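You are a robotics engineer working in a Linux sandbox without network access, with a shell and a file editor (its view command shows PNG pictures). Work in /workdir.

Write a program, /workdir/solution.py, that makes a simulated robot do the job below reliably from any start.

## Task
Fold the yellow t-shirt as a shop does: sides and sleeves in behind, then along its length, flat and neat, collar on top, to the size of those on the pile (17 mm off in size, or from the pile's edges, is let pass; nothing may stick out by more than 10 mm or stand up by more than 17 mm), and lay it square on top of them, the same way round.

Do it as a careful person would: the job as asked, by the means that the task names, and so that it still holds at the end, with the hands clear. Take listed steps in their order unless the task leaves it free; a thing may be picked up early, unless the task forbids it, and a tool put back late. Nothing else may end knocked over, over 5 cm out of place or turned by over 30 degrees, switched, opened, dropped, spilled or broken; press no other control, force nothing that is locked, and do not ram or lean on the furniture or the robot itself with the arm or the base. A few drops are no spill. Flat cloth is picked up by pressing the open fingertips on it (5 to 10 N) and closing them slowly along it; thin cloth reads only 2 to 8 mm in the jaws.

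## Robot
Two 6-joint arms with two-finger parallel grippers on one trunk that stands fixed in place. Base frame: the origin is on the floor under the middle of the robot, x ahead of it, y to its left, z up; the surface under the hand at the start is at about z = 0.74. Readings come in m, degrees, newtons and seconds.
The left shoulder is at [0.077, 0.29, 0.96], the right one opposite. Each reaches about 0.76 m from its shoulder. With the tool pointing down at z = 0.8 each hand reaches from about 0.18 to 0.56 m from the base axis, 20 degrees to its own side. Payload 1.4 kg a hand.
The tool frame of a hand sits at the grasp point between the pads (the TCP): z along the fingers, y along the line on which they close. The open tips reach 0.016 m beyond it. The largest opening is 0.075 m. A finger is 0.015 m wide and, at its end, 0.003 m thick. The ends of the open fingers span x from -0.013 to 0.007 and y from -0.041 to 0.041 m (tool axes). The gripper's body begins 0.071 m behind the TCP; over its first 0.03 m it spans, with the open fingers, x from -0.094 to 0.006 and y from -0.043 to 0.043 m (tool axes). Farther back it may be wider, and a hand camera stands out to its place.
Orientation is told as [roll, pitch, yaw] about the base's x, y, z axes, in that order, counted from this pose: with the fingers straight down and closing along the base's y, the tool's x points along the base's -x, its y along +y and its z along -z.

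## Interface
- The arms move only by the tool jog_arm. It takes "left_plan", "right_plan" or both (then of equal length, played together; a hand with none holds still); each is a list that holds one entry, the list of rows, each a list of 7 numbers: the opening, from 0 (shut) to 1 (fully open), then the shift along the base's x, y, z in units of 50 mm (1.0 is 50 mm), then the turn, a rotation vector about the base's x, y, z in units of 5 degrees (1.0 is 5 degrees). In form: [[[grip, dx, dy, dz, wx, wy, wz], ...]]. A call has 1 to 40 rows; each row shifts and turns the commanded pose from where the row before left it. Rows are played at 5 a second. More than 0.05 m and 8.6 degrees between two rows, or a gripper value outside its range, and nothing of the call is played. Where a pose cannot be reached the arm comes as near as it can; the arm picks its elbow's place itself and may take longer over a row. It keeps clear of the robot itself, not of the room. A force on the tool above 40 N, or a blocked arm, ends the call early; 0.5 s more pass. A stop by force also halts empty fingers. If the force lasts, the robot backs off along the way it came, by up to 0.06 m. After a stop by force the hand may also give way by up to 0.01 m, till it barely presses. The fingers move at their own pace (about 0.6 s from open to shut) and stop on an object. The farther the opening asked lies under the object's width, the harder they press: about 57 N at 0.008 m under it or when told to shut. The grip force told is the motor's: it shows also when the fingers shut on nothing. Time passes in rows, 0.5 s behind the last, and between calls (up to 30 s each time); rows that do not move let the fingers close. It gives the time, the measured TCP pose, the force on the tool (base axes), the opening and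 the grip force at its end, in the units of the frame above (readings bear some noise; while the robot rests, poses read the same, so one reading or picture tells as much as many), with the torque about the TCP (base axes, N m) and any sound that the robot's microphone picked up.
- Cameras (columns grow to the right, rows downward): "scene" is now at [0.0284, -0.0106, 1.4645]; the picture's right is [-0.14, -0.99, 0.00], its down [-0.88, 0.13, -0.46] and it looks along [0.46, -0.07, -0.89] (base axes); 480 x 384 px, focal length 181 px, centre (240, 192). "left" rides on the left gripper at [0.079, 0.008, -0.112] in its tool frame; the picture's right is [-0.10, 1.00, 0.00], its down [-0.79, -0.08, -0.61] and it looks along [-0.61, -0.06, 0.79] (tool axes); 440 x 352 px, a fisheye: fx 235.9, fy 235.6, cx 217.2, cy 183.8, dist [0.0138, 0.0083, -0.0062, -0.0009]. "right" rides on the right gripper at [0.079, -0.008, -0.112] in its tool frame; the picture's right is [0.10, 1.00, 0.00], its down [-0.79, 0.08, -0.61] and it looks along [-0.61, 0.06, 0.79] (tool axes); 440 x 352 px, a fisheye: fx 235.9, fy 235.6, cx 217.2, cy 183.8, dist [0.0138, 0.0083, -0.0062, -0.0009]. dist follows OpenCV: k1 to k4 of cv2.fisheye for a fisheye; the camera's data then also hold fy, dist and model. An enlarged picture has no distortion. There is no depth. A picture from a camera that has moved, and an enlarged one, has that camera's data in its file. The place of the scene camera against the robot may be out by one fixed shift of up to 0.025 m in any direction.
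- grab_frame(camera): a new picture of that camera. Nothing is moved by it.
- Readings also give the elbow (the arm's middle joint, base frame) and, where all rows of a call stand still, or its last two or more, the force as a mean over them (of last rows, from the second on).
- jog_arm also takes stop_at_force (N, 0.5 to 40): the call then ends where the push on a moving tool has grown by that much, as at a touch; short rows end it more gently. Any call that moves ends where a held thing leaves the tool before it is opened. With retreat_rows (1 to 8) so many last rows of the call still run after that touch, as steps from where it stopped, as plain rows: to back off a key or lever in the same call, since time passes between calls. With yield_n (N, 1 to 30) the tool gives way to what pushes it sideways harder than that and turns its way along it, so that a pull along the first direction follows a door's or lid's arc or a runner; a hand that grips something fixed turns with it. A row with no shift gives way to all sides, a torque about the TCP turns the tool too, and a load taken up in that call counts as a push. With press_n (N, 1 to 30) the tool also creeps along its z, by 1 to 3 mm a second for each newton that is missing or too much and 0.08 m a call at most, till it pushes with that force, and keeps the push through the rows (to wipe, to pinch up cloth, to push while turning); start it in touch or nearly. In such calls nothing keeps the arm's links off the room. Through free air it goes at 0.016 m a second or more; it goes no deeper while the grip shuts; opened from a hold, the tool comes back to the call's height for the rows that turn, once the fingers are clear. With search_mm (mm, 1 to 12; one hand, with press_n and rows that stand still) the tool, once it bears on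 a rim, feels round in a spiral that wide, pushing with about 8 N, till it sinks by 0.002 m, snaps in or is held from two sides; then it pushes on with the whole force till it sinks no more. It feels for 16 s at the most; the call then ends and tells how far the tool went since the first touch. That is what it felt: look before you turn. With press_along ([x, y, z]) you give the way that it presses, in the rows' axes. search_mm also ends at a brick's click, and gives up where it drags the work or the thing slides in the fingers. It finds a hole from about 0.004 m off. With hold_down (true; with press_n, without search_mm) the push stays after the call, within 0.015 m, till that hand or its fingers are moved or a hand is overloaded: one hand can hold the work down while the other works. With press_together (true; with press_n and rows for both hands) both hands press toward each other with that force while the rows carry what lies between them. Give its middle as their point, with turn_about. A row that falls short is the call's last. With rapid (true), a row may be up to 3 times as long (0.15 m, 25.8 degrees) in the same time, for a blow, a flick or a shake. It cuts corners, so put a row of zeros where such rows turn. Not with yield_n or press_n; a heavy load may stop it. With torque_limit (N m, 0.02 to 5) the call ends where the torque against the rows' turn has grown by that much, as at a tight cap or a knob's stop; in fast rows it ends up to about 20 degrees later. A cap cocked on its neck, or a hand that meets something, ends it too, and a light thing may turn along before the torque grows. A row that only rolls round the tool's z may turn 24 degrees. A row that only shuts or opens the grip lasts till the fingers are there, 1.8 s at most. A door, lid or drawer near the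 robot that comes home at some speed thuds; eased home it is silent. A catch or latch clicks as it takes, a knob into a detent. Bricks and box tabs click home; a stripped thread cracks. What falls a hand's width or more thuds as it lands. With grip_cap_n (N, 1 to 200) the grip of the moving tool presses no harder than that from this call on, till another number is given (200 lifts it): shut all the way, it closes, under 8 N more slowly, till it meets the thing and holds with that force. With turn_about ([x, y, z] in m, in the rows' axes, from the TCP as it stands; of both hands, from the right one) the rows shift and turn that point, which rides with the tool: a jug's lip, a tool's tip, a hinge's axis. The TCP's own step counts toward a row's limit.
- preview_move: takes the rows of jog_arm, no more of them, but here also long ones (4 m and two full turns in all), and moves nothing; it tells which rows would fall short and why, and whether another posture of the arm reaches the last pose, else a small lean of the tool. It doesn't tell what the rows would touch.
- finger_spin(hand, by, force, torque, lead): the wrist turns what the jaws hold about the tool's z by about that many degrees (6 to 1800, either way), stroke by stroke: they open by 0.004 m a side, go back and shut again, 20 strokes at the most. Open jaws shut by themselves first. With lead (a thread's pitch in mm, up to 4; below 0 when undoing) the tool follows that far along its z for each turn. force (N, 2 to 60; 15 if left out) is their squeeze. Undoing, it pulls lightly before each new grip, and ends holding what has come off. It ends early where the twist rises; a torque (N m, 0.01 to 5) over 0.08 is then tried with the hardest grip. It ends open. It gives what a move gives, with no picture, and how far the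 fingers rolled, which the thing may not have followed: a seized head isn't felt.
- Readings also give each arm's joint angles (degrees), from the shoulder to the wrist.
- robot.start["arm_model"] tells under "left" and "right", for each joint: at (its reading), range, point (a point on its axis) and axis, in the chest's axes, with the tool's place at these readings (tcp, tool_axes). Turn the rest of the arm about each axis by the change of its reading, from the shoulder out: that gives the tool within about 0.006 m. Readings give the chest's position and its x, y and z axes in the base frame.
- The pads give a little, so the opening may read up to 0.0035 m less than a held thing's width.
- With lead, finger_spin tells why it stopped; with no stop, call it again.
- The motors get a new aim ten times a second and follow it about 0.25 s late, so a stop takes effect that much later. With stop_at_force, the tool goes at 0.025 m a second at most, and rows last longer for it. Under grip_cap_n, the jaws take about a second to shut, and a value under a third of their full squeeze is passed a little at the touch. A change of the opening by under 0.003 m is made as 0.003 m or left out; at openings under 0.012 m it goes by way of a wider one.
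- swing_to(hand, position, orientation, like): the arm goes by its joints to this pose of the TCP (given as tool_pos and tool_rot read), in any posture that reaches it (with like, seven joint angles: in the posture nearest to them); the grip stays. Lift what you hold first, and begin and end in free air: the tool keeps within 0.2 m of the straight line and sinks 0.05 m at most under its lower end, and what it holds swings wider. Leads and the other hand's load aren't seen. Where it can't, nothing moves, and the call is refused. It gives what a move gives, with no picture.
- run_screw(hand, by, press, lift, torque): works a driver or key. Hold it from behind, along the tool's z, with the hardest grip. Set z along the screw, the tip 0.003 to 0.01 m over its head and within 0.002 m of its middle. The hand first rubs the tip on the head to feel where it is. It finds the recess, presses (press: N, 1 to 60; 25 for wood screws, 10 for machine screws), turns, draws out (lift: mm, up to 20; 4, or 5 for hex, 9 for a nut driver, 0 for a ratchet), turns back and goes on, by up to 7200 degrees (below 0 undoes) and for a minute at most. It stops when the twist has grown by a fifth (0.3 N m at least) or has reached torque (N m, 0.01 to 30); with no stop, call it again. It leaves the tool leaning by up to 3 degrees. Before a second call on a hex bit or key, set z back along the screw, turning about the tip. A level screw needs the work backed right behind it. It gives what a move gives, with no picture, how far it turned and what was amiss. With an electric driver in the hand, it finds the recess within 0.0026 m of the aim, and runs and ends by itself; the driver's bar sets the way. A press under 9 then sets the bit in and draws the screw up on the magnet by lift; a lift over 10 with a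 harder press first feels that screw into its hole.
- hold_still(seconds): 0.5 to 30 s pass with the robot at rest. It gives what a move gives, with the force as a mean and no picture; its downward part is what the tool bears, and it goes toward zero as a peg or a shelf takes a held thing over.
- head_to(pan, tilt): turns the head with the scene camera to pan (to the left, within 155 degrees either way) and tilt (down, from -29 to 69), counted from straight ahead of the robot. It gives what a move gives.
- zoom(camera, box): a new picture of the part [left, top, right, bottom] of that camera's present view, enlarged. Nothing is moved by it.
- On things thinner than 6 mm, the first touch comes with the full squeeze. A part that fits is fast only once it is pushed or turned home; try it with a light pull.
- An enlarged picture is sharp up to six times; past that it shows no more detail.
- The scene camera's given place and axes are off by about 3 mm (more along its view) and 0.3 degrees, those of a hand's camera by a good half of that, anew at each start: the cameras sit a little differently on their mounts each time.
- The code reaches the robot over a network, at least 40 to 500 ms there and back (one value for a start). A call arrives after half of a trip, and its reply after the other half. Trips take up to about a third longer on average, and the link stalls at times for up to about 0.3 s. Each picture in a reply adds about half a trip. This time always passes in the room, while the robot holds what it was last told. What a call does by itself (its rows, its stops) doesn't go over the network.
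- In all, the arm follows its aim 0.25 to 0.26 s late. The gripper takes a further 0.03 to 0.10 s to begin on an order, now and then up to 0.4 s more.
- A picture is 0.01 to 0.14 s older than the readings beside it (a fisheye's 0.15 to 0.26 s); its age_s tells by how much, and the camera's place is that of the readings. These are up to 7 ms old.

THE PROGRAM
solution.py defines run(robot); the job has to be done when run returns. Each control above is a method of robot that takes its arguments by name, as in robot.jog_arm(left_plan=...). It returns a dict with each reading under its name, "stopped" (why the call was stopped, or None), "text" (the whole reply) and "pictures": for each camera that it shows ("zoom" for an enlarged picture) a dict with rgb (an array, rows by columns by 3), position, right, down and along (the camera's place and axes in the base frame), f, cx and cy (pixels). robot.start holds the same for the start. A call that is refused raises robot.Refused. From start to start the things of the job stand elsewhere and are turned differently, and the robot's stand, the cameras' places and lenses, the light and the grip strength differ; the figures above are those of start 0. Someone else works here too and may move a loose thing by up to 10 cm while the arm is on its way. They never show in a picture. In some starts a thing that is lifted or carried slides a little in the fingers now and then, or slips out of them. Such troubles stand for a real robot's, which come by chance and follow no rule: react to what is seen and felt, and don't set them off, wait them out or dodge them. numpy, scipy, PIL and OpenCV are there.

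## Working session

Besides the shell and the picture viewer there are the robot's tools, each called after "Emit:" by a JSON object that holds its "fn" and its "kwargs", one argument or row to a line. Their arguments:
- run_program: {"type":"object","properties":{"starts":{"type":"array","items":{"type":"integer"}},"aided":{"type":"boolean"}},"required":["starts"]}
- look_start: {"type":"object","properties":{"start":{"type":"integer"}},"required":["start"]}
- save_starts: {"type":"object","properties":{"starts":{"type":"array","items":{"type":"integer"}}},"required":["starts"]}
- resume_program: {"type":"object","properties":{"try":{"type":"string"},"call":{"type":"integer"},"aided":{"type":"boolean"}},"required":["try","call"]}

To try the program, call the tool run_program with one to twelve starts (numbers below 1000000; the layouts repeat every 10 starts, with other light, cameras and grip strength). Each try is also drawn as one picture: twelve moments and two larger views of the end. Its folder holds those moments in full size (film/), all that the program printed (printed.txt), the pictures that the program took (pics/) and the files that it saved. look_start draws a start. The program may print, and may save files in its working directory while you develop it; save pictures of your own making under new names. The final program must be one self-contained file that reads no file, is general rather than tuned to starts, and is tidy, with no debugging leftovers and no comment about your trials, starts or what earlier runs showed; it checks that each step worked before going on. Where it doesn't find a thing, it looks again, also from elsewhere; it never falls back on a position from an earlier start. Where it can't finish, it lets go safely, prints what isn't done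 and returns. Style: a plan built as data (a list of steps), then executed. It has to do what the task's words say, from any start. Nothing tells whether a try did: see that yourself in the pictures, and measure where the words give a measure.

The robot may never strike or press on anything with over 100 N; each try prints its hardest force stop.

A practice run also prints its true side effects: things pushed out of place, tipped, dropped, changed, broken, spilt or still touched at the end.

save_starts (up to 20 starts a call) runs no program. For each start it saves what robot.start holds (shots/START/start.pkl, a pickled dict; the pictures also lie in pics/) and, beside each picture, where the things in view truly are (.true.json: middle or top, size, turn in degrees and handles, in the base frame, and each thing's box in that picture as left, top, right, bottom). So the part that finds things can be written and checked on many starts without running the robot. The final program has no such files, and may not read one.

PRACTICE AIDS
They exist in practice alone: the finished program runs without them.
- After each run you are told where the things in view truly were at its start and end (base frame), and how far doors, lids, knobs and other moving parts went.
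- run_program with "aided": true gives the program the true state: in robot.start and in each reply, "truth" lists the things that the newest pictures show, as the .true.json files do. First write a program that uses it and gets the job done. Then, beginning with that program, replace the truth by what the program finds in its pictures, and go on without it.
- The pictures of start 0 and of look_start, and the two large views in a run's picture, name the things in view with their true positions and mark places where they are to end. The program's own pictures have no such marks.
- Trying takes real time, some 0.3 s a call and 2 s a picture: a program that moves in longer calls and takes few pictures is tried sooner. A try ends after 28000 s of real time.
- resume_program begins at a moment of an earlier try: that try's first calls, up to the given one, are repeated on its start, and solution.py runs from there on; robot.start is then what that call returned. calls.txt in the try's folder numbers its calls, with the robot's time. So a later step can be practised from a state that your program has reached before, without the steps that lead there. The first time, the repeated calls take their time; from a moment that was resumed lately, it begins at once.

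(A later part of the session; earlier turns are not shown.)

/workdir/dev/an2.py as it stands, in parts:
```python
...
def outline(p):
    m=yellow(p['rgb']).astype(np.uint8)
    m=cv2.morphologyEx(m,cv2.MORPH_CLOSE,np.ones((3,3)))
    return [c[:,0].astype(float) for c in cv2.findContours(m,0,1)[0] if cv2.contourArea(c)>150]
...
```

```bash
mkdir -p /workdir/dev/parts; cd /workdir/dev/parts; cat > a_head.py <<'E'
"""Fold the yellow t-shirt as a shop does and lay it square on the pile.

Lengths are in metres and angles in degrees, unless a name says otherwise. Headings count from
straight ahead to the left. On a shirt, u runs from the hem to the collar and v to the left of that.
"""
from dataclasses import dataclass, field, replace
from typing import Callable, NamedTuple

import cv2
import numpy as np
from scipy.ndimage import map_coordinates
from scipy.optimize import least_squares
from scipy.spatial.transform import Rotation

TABLE = 0.74
HANDS = {"left": 1, "right": -1}


class Trouble(Exception):
    """A step did not go as it should."""


def unit(heading):
    return np.array([np.cos(np.radians(heading)), np.sin(np.radians(heading))])


def heading_of(vector):
    return float(np.degrees(np.arctan2(vector[1], vector[0])))


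def wrapped(angle):
    return (angle + 180) % 360 - 180


def turn(axis, radians):
    """Rotation matrix about the x, y or z axis."""
    c, s = np.cos(radians), np.sin(radians)
    return np.array({"x": [[1, 0, 0], [0, c, -s], [0, s, c]],
                     "y": [[c, 0, s], [0, 1, 0], [-s, 0, c]],
                     "z": [[c, -s, 0], [s, c, 0], [0, 0, 1]]}[axis])


E
cat > b_arm.py <<'E'
# ---------------------------------------------------------------------------------------------
# The arms

UPPER_ARM = 0.264
FOREARM = np.array([0.245, 0.0, 0.06])
WRIST = 0.074
TIP_TO_WRIST = np.array([0.044, 0.0, 0.1824])
TIP_TO_TCP = np.array([0.0, 0.0, 0.016])
EASY_STRETCH = 0.506                                    # shoulder to wrist, elbow still bent
EASY_WRIST = np.radians(83)
JOINT_STIFFNESS = np.array([80, 80, 80, 10, 10, 10.0])  # N m per radian
JOINT_FRICTION = np.radians([0.2, 0.85, 0.55, 0.55, 0.55, 0.45])
FULL_GAP = 0.075


class Pose(NamedTuple):
    """The point between the fingertips, the hand's attitude, the jaw gap and the downward push.

    At yaw 0 the jaws close along y and the hand camera is on the robot's side. Pitch leans the
    wrist towards the camera, about the closing line; roll leans it along that line.
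    """
    x: float
    y: float
    z: float
    yaw: float = 0.0
    pitch: float = 0.0
    roll: float = 0.0
    gap: float = 0.0
    push: float = 0.0

    @property
    def xy(self):
        return np.array(self[:2])

    @property
    def attitude(self):
        yaw, pitch, roll = np.radians(self[3:6])
        return turn("z", yaw) @ turn("x", roll) @ turn("y", -pitch)

    def but(self, **changes):
        return self._replace(**changes)

    def moved(self, shift=(0, 0), up=0.0):
        return self._replace(x=self.x + shift[0], y=self.y + shift[1], z=self.z + up)

    def towards(self, other, part):
        return Pose(*(np.array(self) * (1 - part) + np.array(other) * part))


class Arm:
    """Kinematics of one arm, and the pose that it was last told to take."""

    def __init__(self, name, readings):
        self.name, self.sign = name, HANDS[name]
        self.shoulder = np.array([0.06, 0.3 * self.sign, 0.96])
        self.joint_error = np.zeros(6)      # true joint angles less their readings
        self.pose_error = np.zeros(6)       # what is left over of the tip's shift and turn
        self.restart(readings)

    def forward(self, q):
        """Tip, attitude and Jacobian (shift, then turn) at the joint angles q."""
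        a = turn("z", q[0])
        b = a @ turn("y", q[1])
        c = b @ turn("y", q[2])
        d = c @ turn("y", q[3])
        e = d @ turn("x", q[4])
        attitude = e @ turn("z", q[5])
        points = self.shoulder + np.cumsum(
            [np.zeros(3), 0.02 * a[:, 0], UPPER_ARM * b[:, 2], c @ FOREARM, -WRIST * d[:, 2], np.zeros(3)], axis=0)
        axes = np.array([a[:, 2], a[:, 1], a[:, 1], a[:, 1], d[:, 0], e[:, 2]])
        tip = points[-1] - attitude @ TIP_TO_WRIST
        return tip, attitude, np.vstack([np.cross(axes, tip - points).T, axes.T])

    def inverse(self, tip, attitude):
        """Joint angles for a pose, and how far the arm has to stretch for it."""
        wrist = tip + attitude @ TIP_TO_WRIST - self.shoulder
        swing = np.arctan2(wrist[1], wrist[0])
        m = turn("z", -swing) @ attitude
        pitch = np.arctan2(m[0, 2], m[2, 2])
        out = np.hypot(wrist[0], wrist[1]) - 0.02 + WRIST * np.sin(pitch)
        up = wrist[2] + WRIST * np.cos(pitch)
        stretch, fore = np.hypot(out, up), np.linalg.norm(FOREARM)
        bend = np.arccos(np.clip((stretch ** 2 - UPPER_ARM ** 2 - fore ** 2) / (2 * UPPER_ARM * fore), -1, 1))
        shoulder = np.arctan2(out, up) - np.arctan2(fore * np.sin(bend), UPPER_ARM + fore * np.cos(bend))
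        elbow = bend - np.arctan2(FOREARM[0], FOREARM[2])
        q = [swing, shoulder, elbow, pitch - shoulder - elbow, -np.arcsin(m[1, 2]), np.arctan2(m[1, 0], m[1, 1])]
        return np.array(q), stretch

    def reach(self, tip, attitude):
        """Joint angles for a pose; the fingers lean outwards as far as it takes to reach it."""
        swing = turn("z", np.arctan2(*(tip - self.shoulder)[1::-1]))
        for lean in np.radians(np.arange(0, 80, 0.5)):
            q, stretch = self.inverse(tip, swing @ turn("y", -lean) @ swing.T @ attitude)
            if stretch <= EASY_STRETCH and q[3] <= EASY_WRIST:
                return q
        raise Trouble(f"the {self.name} hand cannot reach {np.round(tip, 2)}")

    def read(self, readings):
        """Tip and attitude as the motors tell them."""
        attitude = Rotation.from_euler("xyz", readings[self.name + "_tool_rot"], degrees=True).as_matrix()
        return np.array(readings[self.name + "_tool_pos"]) - attitude @ TIP_TO_TCP, attitude

    def tip(self, readings):
        """Where the tip truly is, as far as its errors are known."""
        q, _ = self.inverse(*self.read(readings))
        return self.forward(q + self.joint_error)[0] + self.pose_error[:3]

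    def restart(self, readings):
        """Take the measured pose as the commanded one, as the robot does after a stop."""
        tip, attitude = self.read(readings)
        self.told = tip + attitude @ TIP_TO_TCP, attitude
        self.q, self.slip = self.inverse(tip, attitude)[0], np.zeros(6)
        yaw, roll, pitch = Rotation.from_matrix(attitude).as_euler("ZXY", degrees=True)
        shut = readings[self.name + "_grasp_force"] > 5
        self.pose = Pose(*self.tip(readings), yaw, -pitch, roll, 0.0 if shut else readings[self.name + "_opening"])

    def row(self, pose):
        """The jog row to a pose. It aims beyond it by what the soft joints give under friction and push."""
        unturn = Rotation.from_rotvec(-self.pose_error[3:]).as_matrix()
        q = self.reach(np.array(pose[:3]) - self.pose_error[:3], unturn @ pose.attitude) - self.joint_error
        self.slip = np.clip(self.slip + (q - self.q) / np.radians(0.4), -1, 1)
        self.q, self.pose = q, pose
        give = -pose.push * self.forward(q)[2][2] / JOINT_STIFFNESS
        tip, attitude, _ = self.forward(q + JOINT_FRICTION * self.slip + give)
        tcp = tip + attitude @ TIP_TO_TCP
        spin = Rotation.from_matrix(attitude @ self.told[1].T).as_rotvec(degrees=True)
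        row = np.r_[np.clip(pose.gap / FULL_GAP, 0, 1), (tcp - self.told[0]) / 0.05, spin / 5]
        self.told = tcp, attitude
        return row


E
cat > c_see.py <<'E'
# ---------------------------------------------------------------------------------------------
# Pictures

def yellow(r, g, b):
    """Above zero where a pixel shows the yellow shirt."""
    return np.minimum(0.55 * g - b, np.minimum(r - 0.92 * g, g - 0.55 * r)) - 2


def green(r, g, b):
    """Above zero where a pixel shows the top shirt of the pile."""
    return np.minimum(0.8 * g - r, 0.8 * g - b) - 2


def pixels_of(picture, points):
    """Where points appear in a picture without distortion."""
    rays = points - picture["position"]
    depth = rays @ picture["along"]
    return np.stack([picture["cx"] + picture["f"] * (rays @ picture["right"]) / depth,
                     picture["cy"] + picture["f"] * (rays @ picture["down"]) / depth], axis=-1)


def rays_of(picture, pixels):
    """Directions in which a fisheye camera sees pixels."""
    plane = (pixels + 0.5 - [picture["cx"], picture["cy"]]) / [picture["f"], picture["fy"]]
    radius = angle = np.linalg.norm(plane, axis=1) + 1e-9
    for _ in range(5):
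        angle = radius / np.polyval([*picture["dist"][::-1], 1], angle ** 2)
    local = np.column_stack([plane * (np.sin(angle) / radius)[:, None], np.cos(angle)])
    return local @ np.array([picture["right"], picture["down"], picture["along"]])


def score_of(rgb, colour):
    return colour(*cv2.split(cv2.GaussianBlur(rgb.astype(np.float32), (0, 0), 0.7)))


def largest_patch(mask):
    """The largest connected patch of a mask, with its holes filled."""
    mask = cv2.morphologyEx(mask.astype(np.uint8), cv2.MORPH_CLOSE, np.ones((3, 3), np.uint8))
    contours, _ = cv2.findContours(mask, cv2.RETR_EXTERNAL, cv2.CHAIN_APPROX_NONE)
    patch = np.zeros_like(mask)
    if contours:
        cv2.drawContours(patch, [max(contours, key=cv2.contourArea)], 0, 1, cv2.FILLED)
    return patch


def border_of(patch):
    """The points (column, row) between the pixels of a patch and those beside it."""
    across = np.argwhere(patch[:, 1:] != patch[:, :-1])[:, ::-1] + [0.5, 0]
    down = np.argwhere(patch[1:] != patch[:-1])[:, ::-1] + [0, 0.5]
    return np.vstack([across, down])


class Outline:
    """The largest patch of a colour in a scene picture, seen from above on a level plane."""

    def __init__(self, picture, colour, low, high, level, cell):
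        self.low, self.level, self.cell, self.colour = np.array(low), level, cell, colour
        x, y = np.meshgrid(np.arange(low[0], high[0], cell), np.arange(low[1], high[1], cell))
        pixels = (pixels_of(picture, np.dstack([x, y, np.full_like(x, level)])) - 0.5).astype(np.float32)
        self.rgb = cv2.remap(picture["rgb"], pixels, None, cv2.INTER_LINEAR)
        self.patch = largest_patch(score_of(self.rgb, colour) > 0)
        self.area = self.patch.sum() * cell ** 2
        self.points = self.low + cell * border_of(self.patch)
        inside, outside = (cv2.distanceTransform(m, cv2.DIST_L2, cv2.DIST_MASK_PRECISE)
                           for m in (self.patch, 1 - self.patch))
        self.field = cell * (outside - inside + self.patch - 0.5)

    def distance(self, points):
        """How far points lie outside the patch."""
        return map_coordinates(self.field, ((points - self.low) / self.cell).T[::-1], order=1, mode="nearest")


# ---------------------------------------------------------------------------------------------
# The shirts

HALF_PATTERN = np.array([(0, 0.1665), (0.265, 0.1665), (0.252, 0.203), (0.346, 0.2555), (0.411, 0.14),
                         (0.443, 0.062), (0.452, 0.053), (0.439, 0.035), (0.434, 0.0)])
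PATTERN = np.vstack([HALF_PATTERN, HALF_PATTERN[-2::-1] * [1, -1]])
BODY_HALF, SHOULDER, COLLAR = 0.1665, 0.43, 0.452
MIDDLE = COLLAR / 2


def outside_polygon(polygon, points):
    """How far points lie outside a polygon."""
    edges = np.roll(polygon, -1, axis=0) - polygon
    rays = points[:, None] - polygon
    along = np.clip((rays * edges).sum(2) / (edges * edges).sum(1), 0, 1)
    distance = np.linalg.norm(rays - along[..., None] * edges, axis=2).min(1)
    spans = (rays[..., 1] < 0) != (rays[..., 1] < edges[:, 1])
    before = (rays[..., 1] * edges[:, 0] - rays[..., 0] * edges[:, 1]) * edges[:, 1] > 0
    return np.where((spans & before).sum(1) % 2, -distance, distance)


@dataclass
class Shirt:
    """Where a shirt lies, and where its creases are.

    The creases "left" and "right" hold their distance from the middle line at the hem and at the
    shoulder; the crease "end" holds its u at the left and at the right.
    """
    centre: np.ndarray
    heading: float
    creases: dict = field(default_factory=dict)
    outline: Outline = None

    def at(self, u, v):
        return self.centre + (u - MIDDLE) * unit(self.heading) + v * unit(self.heading + 90)

    def local(self, points):
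        return (points - self.centre) @ np.array([unit(self.heading), unit(self.heading + 90)]).T + [MIDDLE, 0]

    def half_width(self, side, u):
        hem, shoulder = self.creases.get(side, (BODY_HALF, BODY_HALF))
        return hem + (shoulder - hem) * u / SHOULDER

    def end(self, v):
        left, right = self.creases.get("end", (0, 0))
        return (left + right) / 2 + (left - right) * v / 0.19

    def distance(self, points):
        """How far points lie outside the shirt as it should look with these creases."""
        local = self.local(points)
        u, v = local.T
        distances = [outside_polygon(PATTERN, local), self.end(v) - u]
        distances += [sign * v - self.half_width(side, u) for side, sign in HANDS.items() if side in self.creases]
        return np.max(distances, axis=0)

    def fitted(self, outline, camera=None):
        """This shirt, moved onto an outline. With the camera's place, also how much higher that truly is."""
        points = outline.points[::max(1, len(outline.points) // 300)]

        def shirt(x):
            return Shirt(x[:2], 100 * x[2], dict(zip(self.creases, x[4:].reshape(-1, 2))), outline)

        def misses(x):
            seen = points if camera is None else points + (points - camera[:2]) * x[3] / (camera[2] - outline.level)
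            return np.r_[shirt(x).distance(seen), 0.02 * (x - guess)[3:]]

        x = guess = np.r_[self.centre, self.heading / 100, 0, np.ravel(list(self.creases.values()))]
        for loss, scale in ("soft_l1", 0.005), ("cauchy", 0.002):
            x = least_squares(misses, x, loss=loss, f_scale=scale, max_nfev=15, xtol=1e-4).x
        return shirt(x), x[3]


E
cat > /workdir/dev/an4.py <<'E'
import sys;sys.path.insert(0,'/workdir/dev')
src=''.join(open(f'/workdir/dev/parts/{f}.py').read() for f in('a_head','b_arm','c_see'));exec(src)
import pickle,glob,time
np.set_printoptions(precision=1,suppress=True,linewidth=200)
allp=[]
for d in sorted(glob.glob('runs/006*')):
    p,tr,r=pickle.load(open(d+'/01_flat.pkl','rb'))
    t=[t for t in tr if 'yellow' in t['name']][0]
    C=np.array(t['own_corners'])[:,:2];o=(C[0]+C[1])/2;u=np.array(t['neck'][:2])-o;u/=np.linalg.norm(u)
    T=Shirt(o+u*MIDDLE,heading_of(u))
    t0=time.time()
    O=Outline(p,yellow,T.centre-.36,T.centre+.36,.743,.001)
    t1=time.time()
    S,dz=Shirt(T.centre+.02,T.heading+8).fitted(O,p['position'])
    t2=time.time()
    pts=O.points+(O.points-p['position'][:2])*dz/(p['position'][2]-.743)
    print(d,(T.centre-S.centre)*1000,round(dz*1000,1),round(S.heading-T.heading,2),np.abs(S.distance(pts)).mean()*1000,t1-t0,t2-t1,T.local(C)*1000)
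    allp.append(S.local(pts))
P=np.vstack(allp);P[:,1]=abs(P[:,1])
im=np.full((900,1500,3),255,np.uint8)
for u,v in P: cv2.circle(im,(int(u*3000+50),int(850-v*3000)),0,(0,0,0),-1)
cv2.polylines(im,[np.int32(np.c_[HALF_PATTERN[:,0]*3000+50,850-HALF_PATTERN[:,1]*3000])],False,(0,0,255),1)
cv2.imwrite('dev/m.png',im)
E
cd /workdir; python dev/an4.py
```

```text
runs/006_start0 [-13.3  -5.2] 9.2 -0.02 1.4391347057734818 0.5347816944122314 0.07652592658996582 [[  -0.1 -166.5]
 [   0.1  166.5]
 [ 346.2  252.1]
 [ 345.8 -252.9]]
runs/006_start1 [-14.4  -2.4] 2.0 -0.24 1.9144048650654744 0.16365909576416016 0.08075809478759766 [[  -0.2 -166.4]
 [   0.2  166.4]
 [ 347.   252.6]
 [ 346.6 -252.4]]
runs/006_start12 [-14.2  -7.4] 4.2 -0.22 1.420493208219519 0.13846659660339355 0.08284306526184082 [[   0.2 -166.4]
 [  -0.2  166.4]
 [ 346.7  252.2]
 [ 346.3 -252.8]]
runs/006_start15 [-1.  13.2] 1.2 0.16 1.3953023149877692 0.08341622352600098 0.08424806594848633 [[   0.  -166.1]
 [  -0.   166.1]
 [ 345.8  251.9]
 [ 346.4 -252.8]]
runs/006_start4 [  3.3 -13.6] 12.1 0.54 1.367635997726661 0.09496855735778809 0.08144664764404297 [[   0.3 -166.5]
 [  -0.3  166.5]
 [ 346.3  252. ]
 [ 346.9 -252.6]]
runs/006_start6 [9.2 7.6] 8.6 -0.02 1.578829562575938 0.0852506160736084 0.08174395561218262 [[  -0.3 -166.7]
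 [   0.3  166.7]
 [ 347.   252.1]
 [ 346.  -252.9]]
runs/006_start7 [-5.4 -7.3] 6.2 0.01 1.3533863960827004 0.08324122428894043 0.06898355484008789 [[   0.4 -166.4]
 [  -0.4  166.4]
 [ 345.3  252.3]
 [ 346.4 -251.9]]
runs/006_start8 [5.7 1.3] 11.8 0.1 1.3911504192998558 0.0766763687133789 0.09935450553894043 [[   0.1 -166.5]
 [  -0.1  166.5]
 [ 346.2  252. ]
 [ 346.4 -251.8]]
```

View /workdir/dev/m.png

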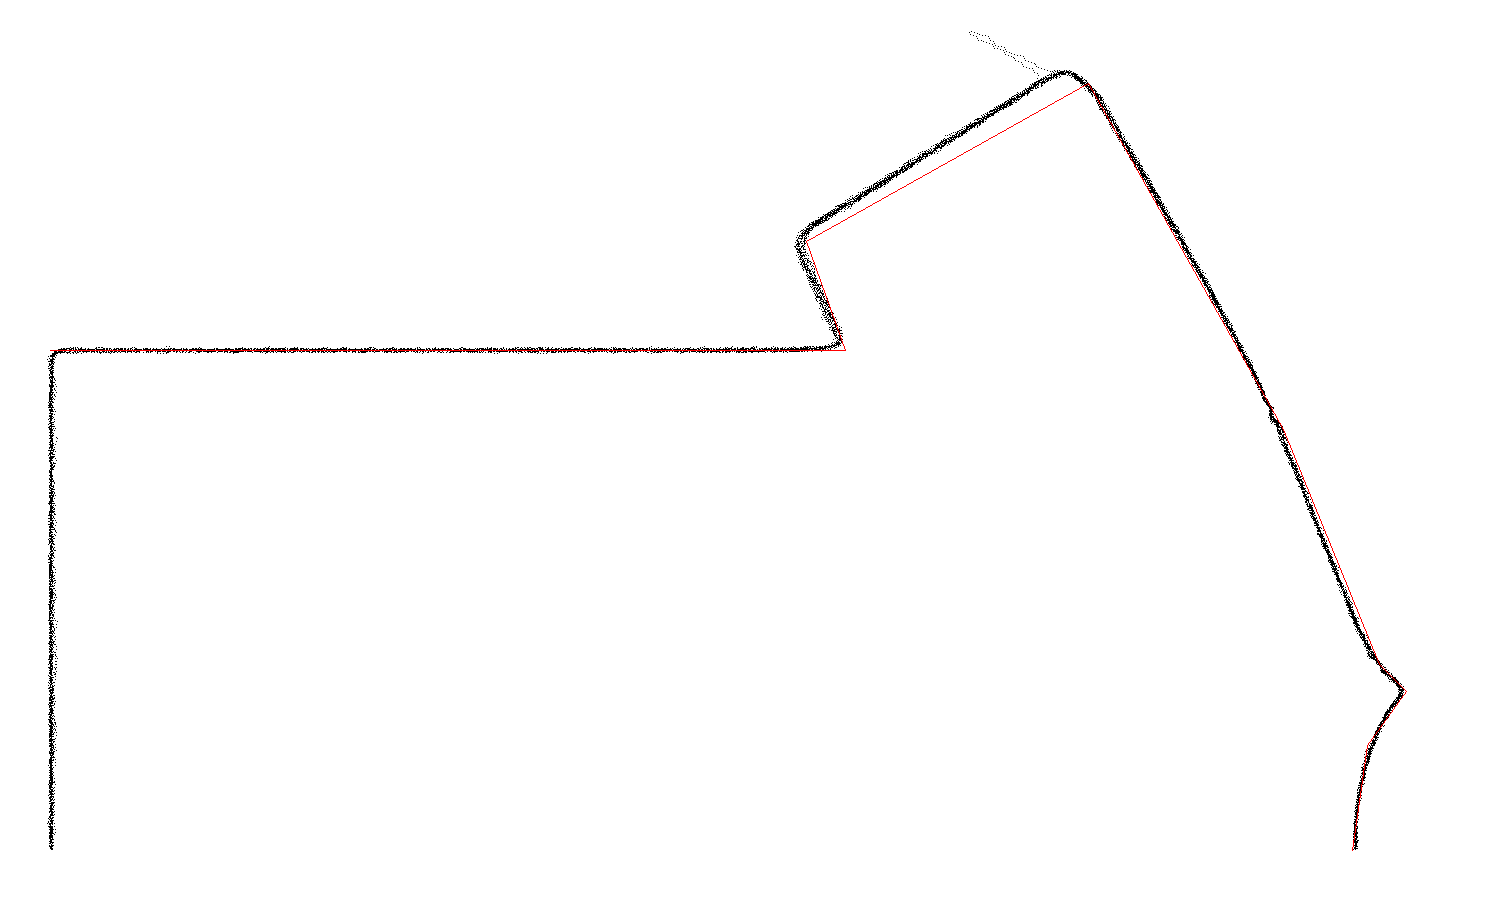

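```bash
cd /workdir/dev/parts; python - <<'E'
s=open('c_see.py').read()
s=s.replace("""[(0, 0.1665), (0.265, 0.1665), (0.252, 0.203), (0.346, 0.2555), (0.411, 0.14),
                         (0.443, 0.062), (0.452, 0.053), (0.439, 0.035), (0.434, 0.0)]""","""[(0, 0.1665), (0.264, 0.167), (0.2485, 0.205), (0.338, 0.26), (0.346, 0.255), (0.409, 0.141),
                         (0.441, 0.064), (0.452, 0.053), (0.439, 0.033), (0.4345, 0.0)]""")
s=s.replace("""    mask = cv2.morphologyEx(mask.astype(np.uint8), cv2.MORPH_CLOSE, np.ones((3, 3), np.uint8))
    contours, _ = cv2.findContours(mask, cv2.RETR_EXTERNAL, cv2.CHAIN_APPROX_NONE)
""","""    mask = cv2.medianBlur(mask.astype(np.uint8), 5)
    contours, _ = cv2.findContours(mask, cv2.RETR_EXTERNAL, cv2.CHAIN_APPROX_NONE)
""")
open('c_see.py','w').write(s)
E
cat > d_cal.py <<'E'
# ---------------------------------------------------------------------------------------------
# Hand and eye

class Calibration:
    """A running estimate of the scene camera's shift and of both arms' joint errors.

    Each sighting lays what a hand camera sees of a shirt's edge onto that edge as the scene camera saw it.
    """
    CAMERA_SPREAD = 0.013
    JOINT_SPREAD = np.radians([0.6, 0.6, 0.8, 2.0, 2.0, 2.0])
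    POSE_SPREAD = np.r_[[0.0025] * 3, np.radians([0.7] * 3)]

    def __init__(self):
        self.state = np.zeros(14)
        self.spread = np.diag(np.r_[[self.CAMERA_SPREAD] * 2, self.JOINT_SPREAD, self.JOINT_SPREAD] ** 2)
        self.camera_rise = 0.0

    @property
    def camera_shift(self):
        return np.r_[self.state[:2], self.camera_rise]

    @staticmethod
    def edge_rays(picture, colour):
        """Rays to the edges of a colour that border on neither the fingers nor the picture's rim."""
        patch = cv2.medianBlur((score_of(picture["rgb"], colour) > 0).astype(np.uint8), 5)
        blind = cv2.GaussianBlur(picture["rgb"].max(2), (0, 0), 1) < 0.3 * np.percentile(picture["rgb"].max(2), 80)
        blind = cv2.dilate(blind.astype(np.uint8), np.ones((7, 7), np.uint8))
        pixels = border_of(patch)
        return rays_of(picture, pixels[blind[tuple(pixels.astype(int).T[::-1])] == 0])

    def sight(self, arm, readings, picture, outline):
        """Refine the estimate from one hand camera's picture. False if the picture does not fit the outline."""
        tip, attitude = arm.read(readings)
        joints = slice(2, 8) if arm.sign > 0 else slice(8, 14)
        model = np.zeros((6, 14))
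        model[:2, :2] = -np.eye(2)
        model[:, joints] = arm.forward(arm.inverse(tip, attitude)[0])[2]
        expected = model @ self.state
        doubt = model @ self.spread @ model.T + np.diag(self.POSE_SPREAD ** 2)
        weight = np.linalg.inv(doubt)

        def landings(error, rays):
            spin = Rotation.from_rotvec(error[3:]).as_matrix()
            eye, rays = tip + error[:3] + spin @ (picture["position"] - tip), rays @ spin.T
            way = (outline.level - eye[2]) / np.minimum(rays[:, 2], -0.05)
            return eye[:2] + outline.shift + rays[:, :2] * way[:, None], way

        rays = self.edge_rays(picture, outline.colour)
        points, way = landings(expected, rays)
        near = np.flatnonzero((way < 0.33) & (np.abs(outline.distance(points)) < 0.05))
        if len(near) < 60:
            return False
        near = near[::max(1, len(near) // 250)]
        rays, blur = rays[near], 0.0007 + 0.04 * way[near] ** 2

        def misses(error):
            return outline.distance(landings(error, rays)[0]) / blur

        error = expected
        for scale in np.geomspace(15, 1.5, 14):
            miss = misses(error)
            slope = np.array([misses(error + step) - misses(error - step) for step in 5e-4 * np.eye(6)]).T / 1e-3
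            trust = min(1, 25 / len(miss)) * (1.5 / scale) / (1 + (miss / scale) ** 2)
            sharpness = weight + slope.T @ (slope * trust[:, None])
            error = error - np.linalg.solve(sharpness, slope.T @ (trust * miss) + weight @ (error - expected))
        self.fit = np.mean(np.abs(misses(error)) < 2.5), (error - expected) @ weight @ (error - expected)
        if self.fit[0] < 0.45 or self.fit[1] > 40:
            return False
        gain = self.spread @ model.T @ weight
        self.state = self.state + gain @ (error - expected)
        self.spread = self.spread - gain @ (doubt - np.linalg.inv(sharpness)) @ gain.T
        arm.pose_error = error - model @ self.state
        self.last = expected, error, np.sqrt(np.diag(np.linalg.inv(sharpness)))
        return True


E
cat > /workdir/dev/an4.py <<'E'
import sys;sys.path.insert(0,'/workdir/dev')
src=''.join(open(f'/workdir/dev/parts/{f}.py').read() for f in('a_head','b_arm','c_see','d_cal'));exec(src)
import pickle,glob,time
np.set_printoptions(precision=1,suppress=True,linewidth=200)
inn=[]
for d in sorted(glob.glob('runs/006*')):
    p,tr,r=pickle.load(open(d+'/01_flat.pkl','rb'))
    t=[t for t in tr if 'yellow' in t['name']][0]
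    C=np.array(t['own_corners'])[:,:2];o=(C[0]+C[1])/2;u=np.array(t['neck'][:2])-o;u/=np.linalg.norm(u)
    T=Shirt(o+u*MIDDLE,heading_of(u))
    O=Outline(p,yellow,T.centre-.36,T.centre+.36,.743,.001)
    S,dz=Shirt(T.centre+.02,T.heading+8).fitted(O,p['position'])
    p['position']=p['position']+[0,0,dz]
    O=Outline(p,yellow,T.centre-.36,T.centre+.36,.743,.001);O.shift=np.zeros(2)
    S,_=S.fitted(O)
    print(d,(T.centre-S.centre)*1000,round(dz*1000,1),round(S.heading-T.heading,2),np.abs(S.distance(O.points)).mean()*1000)
    K=Calibration();A={h:Arm(h,r) for h in HANDS}
    fl=sorted(glob.glob(d+'/*_left.pkl'));fr=sorted(glob.glob(d+'/*_right.pkl'))
    for i,f in enumerate([x for pr in zip(fl,fr) for x in pr]):
        p,tr,r=pickle.load(open(f,'rb'));h=f[:-4].split('_')[-1]
        t0=time.time();ok=K.sight(A[h],r,p,O)
        if ok:
            e0,e,s=K.last;u=np.r_[[1000]*3,[57.3]*3]
            if i>3: inn.append((e-e0)*u)
        if len(sys.argv)>1 or not ok: print('  ',f[-12:-4],ok,np.round(K.fit,2),*(('innov',(e-e0)*u,'sd',s*u) if ok else ()),round(time.time()-t0,2))
    print('   state',K.state[:2]*1000,np.degrees(K.state[2:8]),np.degrees(K.state[8:]))
print(np.sqrt(np.mean(np.square(inn),0)),np.abs(inn).max(0))
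E
cd /workdir; python dev/an4.py; python dev/an4.py v | head -38
```

```text
runs/006_start0 [-13.7  -5.3] 8.9 0.03 0.6135965716617421
   state [-12.4  -6.7] [ 0.  -0.5 -0.   0.2  0.   2.4] [-0.1  0.1 -0.2  0.4 -1.3  0.9]
runs/006_start1 [-14.9  -2.3] 2.2 -0.22 0.6495924736010819
   state [-18.5   1.9] [-0.4 -0.6  0.5 -0.4  1.4 -0.2] [-0.7  0.2 -0.3  2.8 -1.1 -1.4]
runs/006_start12 [-14.5  -7.2] 4.1 -0.23 0.5985173386976806
   state [-4.2 -7.4] [-0.4 -0.6 -0.2 -2.5  0.6  0.6] [-0.5  0.  -0.4 -0.8 -0.6  0.3]
runs/006_start15 [-1.1 13.5] 1.0 0.07 0.579760027399261
   state [ 5.3 10. ] [ 0.1 -0.7 -0.1 -1.8 -0.2  2.7] [-0.3  0.1 -0.1 -0.4 -2.3 -0.6]
runs/006_start4 [  3.  -13.6] 11.9 0.58 0.6405839119297003
   state [  0.1 -10.6] [ 0.  -0.5  0.1  1.   1.8  2.4] [-0.   0.   0.2  0.7 -0.7  0.2]
runs/006_start6 [8.9 7.6] 8.3 -0.0 0.6855748903632887
   state [12.6  7.7] [-0.3 -0.3 -0.2 -1.7  0.6 -3.4] [ 0.1 -0.  -0.1 -1.3 -1.7  0.3]
runs/006_start7 [-5.8 -7.2] 6.2 -0.03 0.6511047301725675
   state [ 3.3 -7.5] [ 0.2 -1.  -0.4 -2.1 -0.6  1.3] [-0.3 -0.2 -0.6 -1.  -0.4  1.4]
runs/006_start8 [5.3 1.5] 11.6 0.1 0.6010256456693901
   state [12.6  2.6] [-0.4 -1.  -0.2 -2.3  1.1 -0.4] [-0.5 -0.1 -0.2  0.2 -0.8 -1.3]
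[1.6 2.4 1.4 0.4 0.4 0.3] [ 6.2 10.2  5.1  1.4  1.4  1.2]
runs/006_start0 [-13.7  -5.3] 8.9 0.03 0.6135965716617421
   /02_left True [1.  1.6] innov [13.6  1.5  0.4 -0.1 -0.7  2.1] sd [3.5 3.8 4.3 1.5 1.4 1. ] 0.04
   10_right True [1.  0.2] innov [ 2.4 -1.2  0.1 -0.2 -0.4  0.8] sd [2.9 3.9 4.3 1.3 1.3 0.9] 0.03
   /03_left True [1.  0.6] innov [-1.1  3.3  0.4 -0.1  0.5  0.2] sd [2.4 1.8 3.4 1.1 1.  0.5] 0.04
   11_right True [1.  0.4] innov [ 1.3 -2.1  0.4 -0.3 -0.  -0. ] sd [2.7 2.4 2.7 1.1 1.  0.5] 0.04
   /04_left True [1.  1.6] innov [-0.   3.8  2.2  0.5 -0.1  0.6] sd [2.  1.4 2.8 0.9 0.8 0.4] 0.03
   12_right True [1.  0.7] innov [ 2.6  0.3 -0.4 -0.1 -0.3 -0.1] sd [2.1 2.8 3.7 1.  1.  0.7] 0.03
   /05_left True [1.  1.2] innov [ 1.5  1.5  1.6 -0.1 -0.8  0.1] sd [2.5 2.2 2.6 0.9 0.6 0.5] 0.03
   13_right True [1.  1.1] innov [ 1.9  1.3  1.6  0.1 -0.5  0.1] sd [2.3 2.2 2.7 1.  0.7 0.5] 0.04
   /06_left True [1.  0.6] innov [-0.1 -1.5  0.8 -0.3 -0.3  0.4] sd [2.5 1.2 2.1 0.7 0.6 0.6] 0.03
   14_right True [1.  0.4] innov [-1.1 -0.1 -1.2  0.   0.2 -0.2] sd [2.4 2.1 2.8 0.8 0.8 0.6] 0.03
   /07_left True [1.  0.3] innov [-0.5  1.1  0.3  0.1 -0.1 -0.2] sd [1.9 1.7 2.1 0.8 0.6 0.5] 0.05
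   15_right True [1.  0.9] innov [ 1.1 -1.4  0.8 -0.4 -0.4 -0. ] sd [2.  1.8 2.5 0.9 0.7 0.5] 0.06
   /08_left True [1.  1.1] innov [-1.1 -2.5 -0.6 -0.2  0.   0.1] sd [1.3 1.2 2.7 0.9 0.8 0.6] 0.05
   16_right True [1.  0.9] innov [-1.9  0.6  0.8  0.4  0.3  0.1] sd [1.7 2.3 1.8 0.6 0.7 0.6] 0.06
   /09_left True [1.  0.3] innov [-1.1  1.  -0.1  0.2  0.1  0. ] sd [1.3 1.8 1.4 0.5 0.7 0.5] 0.05
   17_right True [1.  4.4] innov [-0.4 -3.6 -2.9 -1.1  0.2  0.1] sd [1.8 2.4 1.4 0.6 0.7 0.6] 0.06
   state [-12.4  -6.7] [ 0.  -0.5 -0.   0.2  0.   2.4] [-0.1  0.1 -0.2  0.4 -1.3  0.9]
runs/006_start1 [-14.9  -2.3] 2.2 -0.22 0.6495924736010819
   /02_left True [1.  1.4] innov [17.3  4.4  0.9  0.5 -1.7 -0.8] sd [2.  2.6 3.1 1.2 1.1 0.7] 0.03
   10_right True [1.  2.1] innov [-4.  -8.1 -1.6 -1.5  1.2 -2.3] sd [3.7 3.8 4.3 1.  0.9 0.9] 0.04
   /03_left True [1.  0.3] innov [ 1.  -1.2 -1.4 -0.  -0.2  0.3] sd [2.5 2.  1.4 1.1 0.9 0.5] 0.04
   11_right True [1. 2.] innov [ 3.4 -5.2  3.9 -0.5 -0.2  0.1] sd [2.6 2.2 1.9 0.9 0.8 0.4] 0.04
   /04_left True [1.  0.9] innov [-2.1  2.2 -0.4  0.3  0.3  0.1] sd [1.8 2.2 2.5 0.9 0.8 0.5] 0.04
   12_right True [1.  7.6] innov [ 4.7 -7.3  0.6 -1.4 -0.3 -0.1] sd [2.4 1.8 2.5 0.9 0.8 0.5] 0.04
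   /05_left True [1.  2.8] innov [-1.9 -5.  -0.4  0.   0.3 -0.2] sd [2.1 1.4 1.4 0.9 0.6 0.4] 0.04
   13_right True [1.  2.5] innov [ 1.6  3.6  1.5  0.6 -0.1  0.3] sd [2.1 2.2 3.1 0.9 0.7 0.6] 0.04
   /06_left True [1.  5.5] innov [ 1.4  1.3  5.1 -0.  -1.4  0.3] sd [2.7 2.3 2.  0.5 0.6 0.7] 0.04
   14_right True [1.  2.9] innov [-0.9  0.2 -4.4  0.1  1.   0.4] sd [1.8 2.  2.4 0.7 0.7 0.7] 0.05
   /07_left True [1.  0.5] innov [-1.7 -0.9  0.1 -0.   0.1 -0.1] sd [1.3 1.4 1.9 0.8 0.6 0.4] 0.06
   15_right True [1.  0.8] innov [ 1.5 -1.   0.8 -0.1 -0.2 -0.4] sd [2.2 2.1 2.4 0.8 0.6 0.5] 0.06
   /08_left True [1.  0.7] innov [ 0.6  1.4  1.3  0.2 -0.3  0.1] sd [1.3 2.  2.3 0.8 0.6 0.5] 0.06
   16_right True [1.  1.1] innov [ 1.2  2.2  0.   0.3 -0.2  0.1] sd [2.1 1.8 2.9 0.8 0.7 0.5] 0.05
   /09_left True [1.  1.2] innov [ 2.3  0.5 -1.1  0.3 -0.5  0. ] sd [1.9 1.9 1.3 0.6 0.6 0.5] 0.04
   17_right True [ 0.9 18.8] innov [ -0.9 -10.2  -2.8  -1.    0.6  -1.2] sd [1.9 1.7 2.2 0.7 0.7 0.5] 0.06
   state [-18.5   1.9] [-0.4 -0.6  0.5 -0.4  1.4 -0.2] [-0.7  0.2 -0.3  2.8 -1.1 -1.4]
runs/006_start12 [-14.5  -7.2] 4.1 -0.23 0.5985173386976806
   /02_left True [1.  1.8] innov [20.1  5.7  1.2  0.5 -2.2  0.3] sd [1.9 2.5 2.9 1.2 1.1 0.7] 0.05
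```

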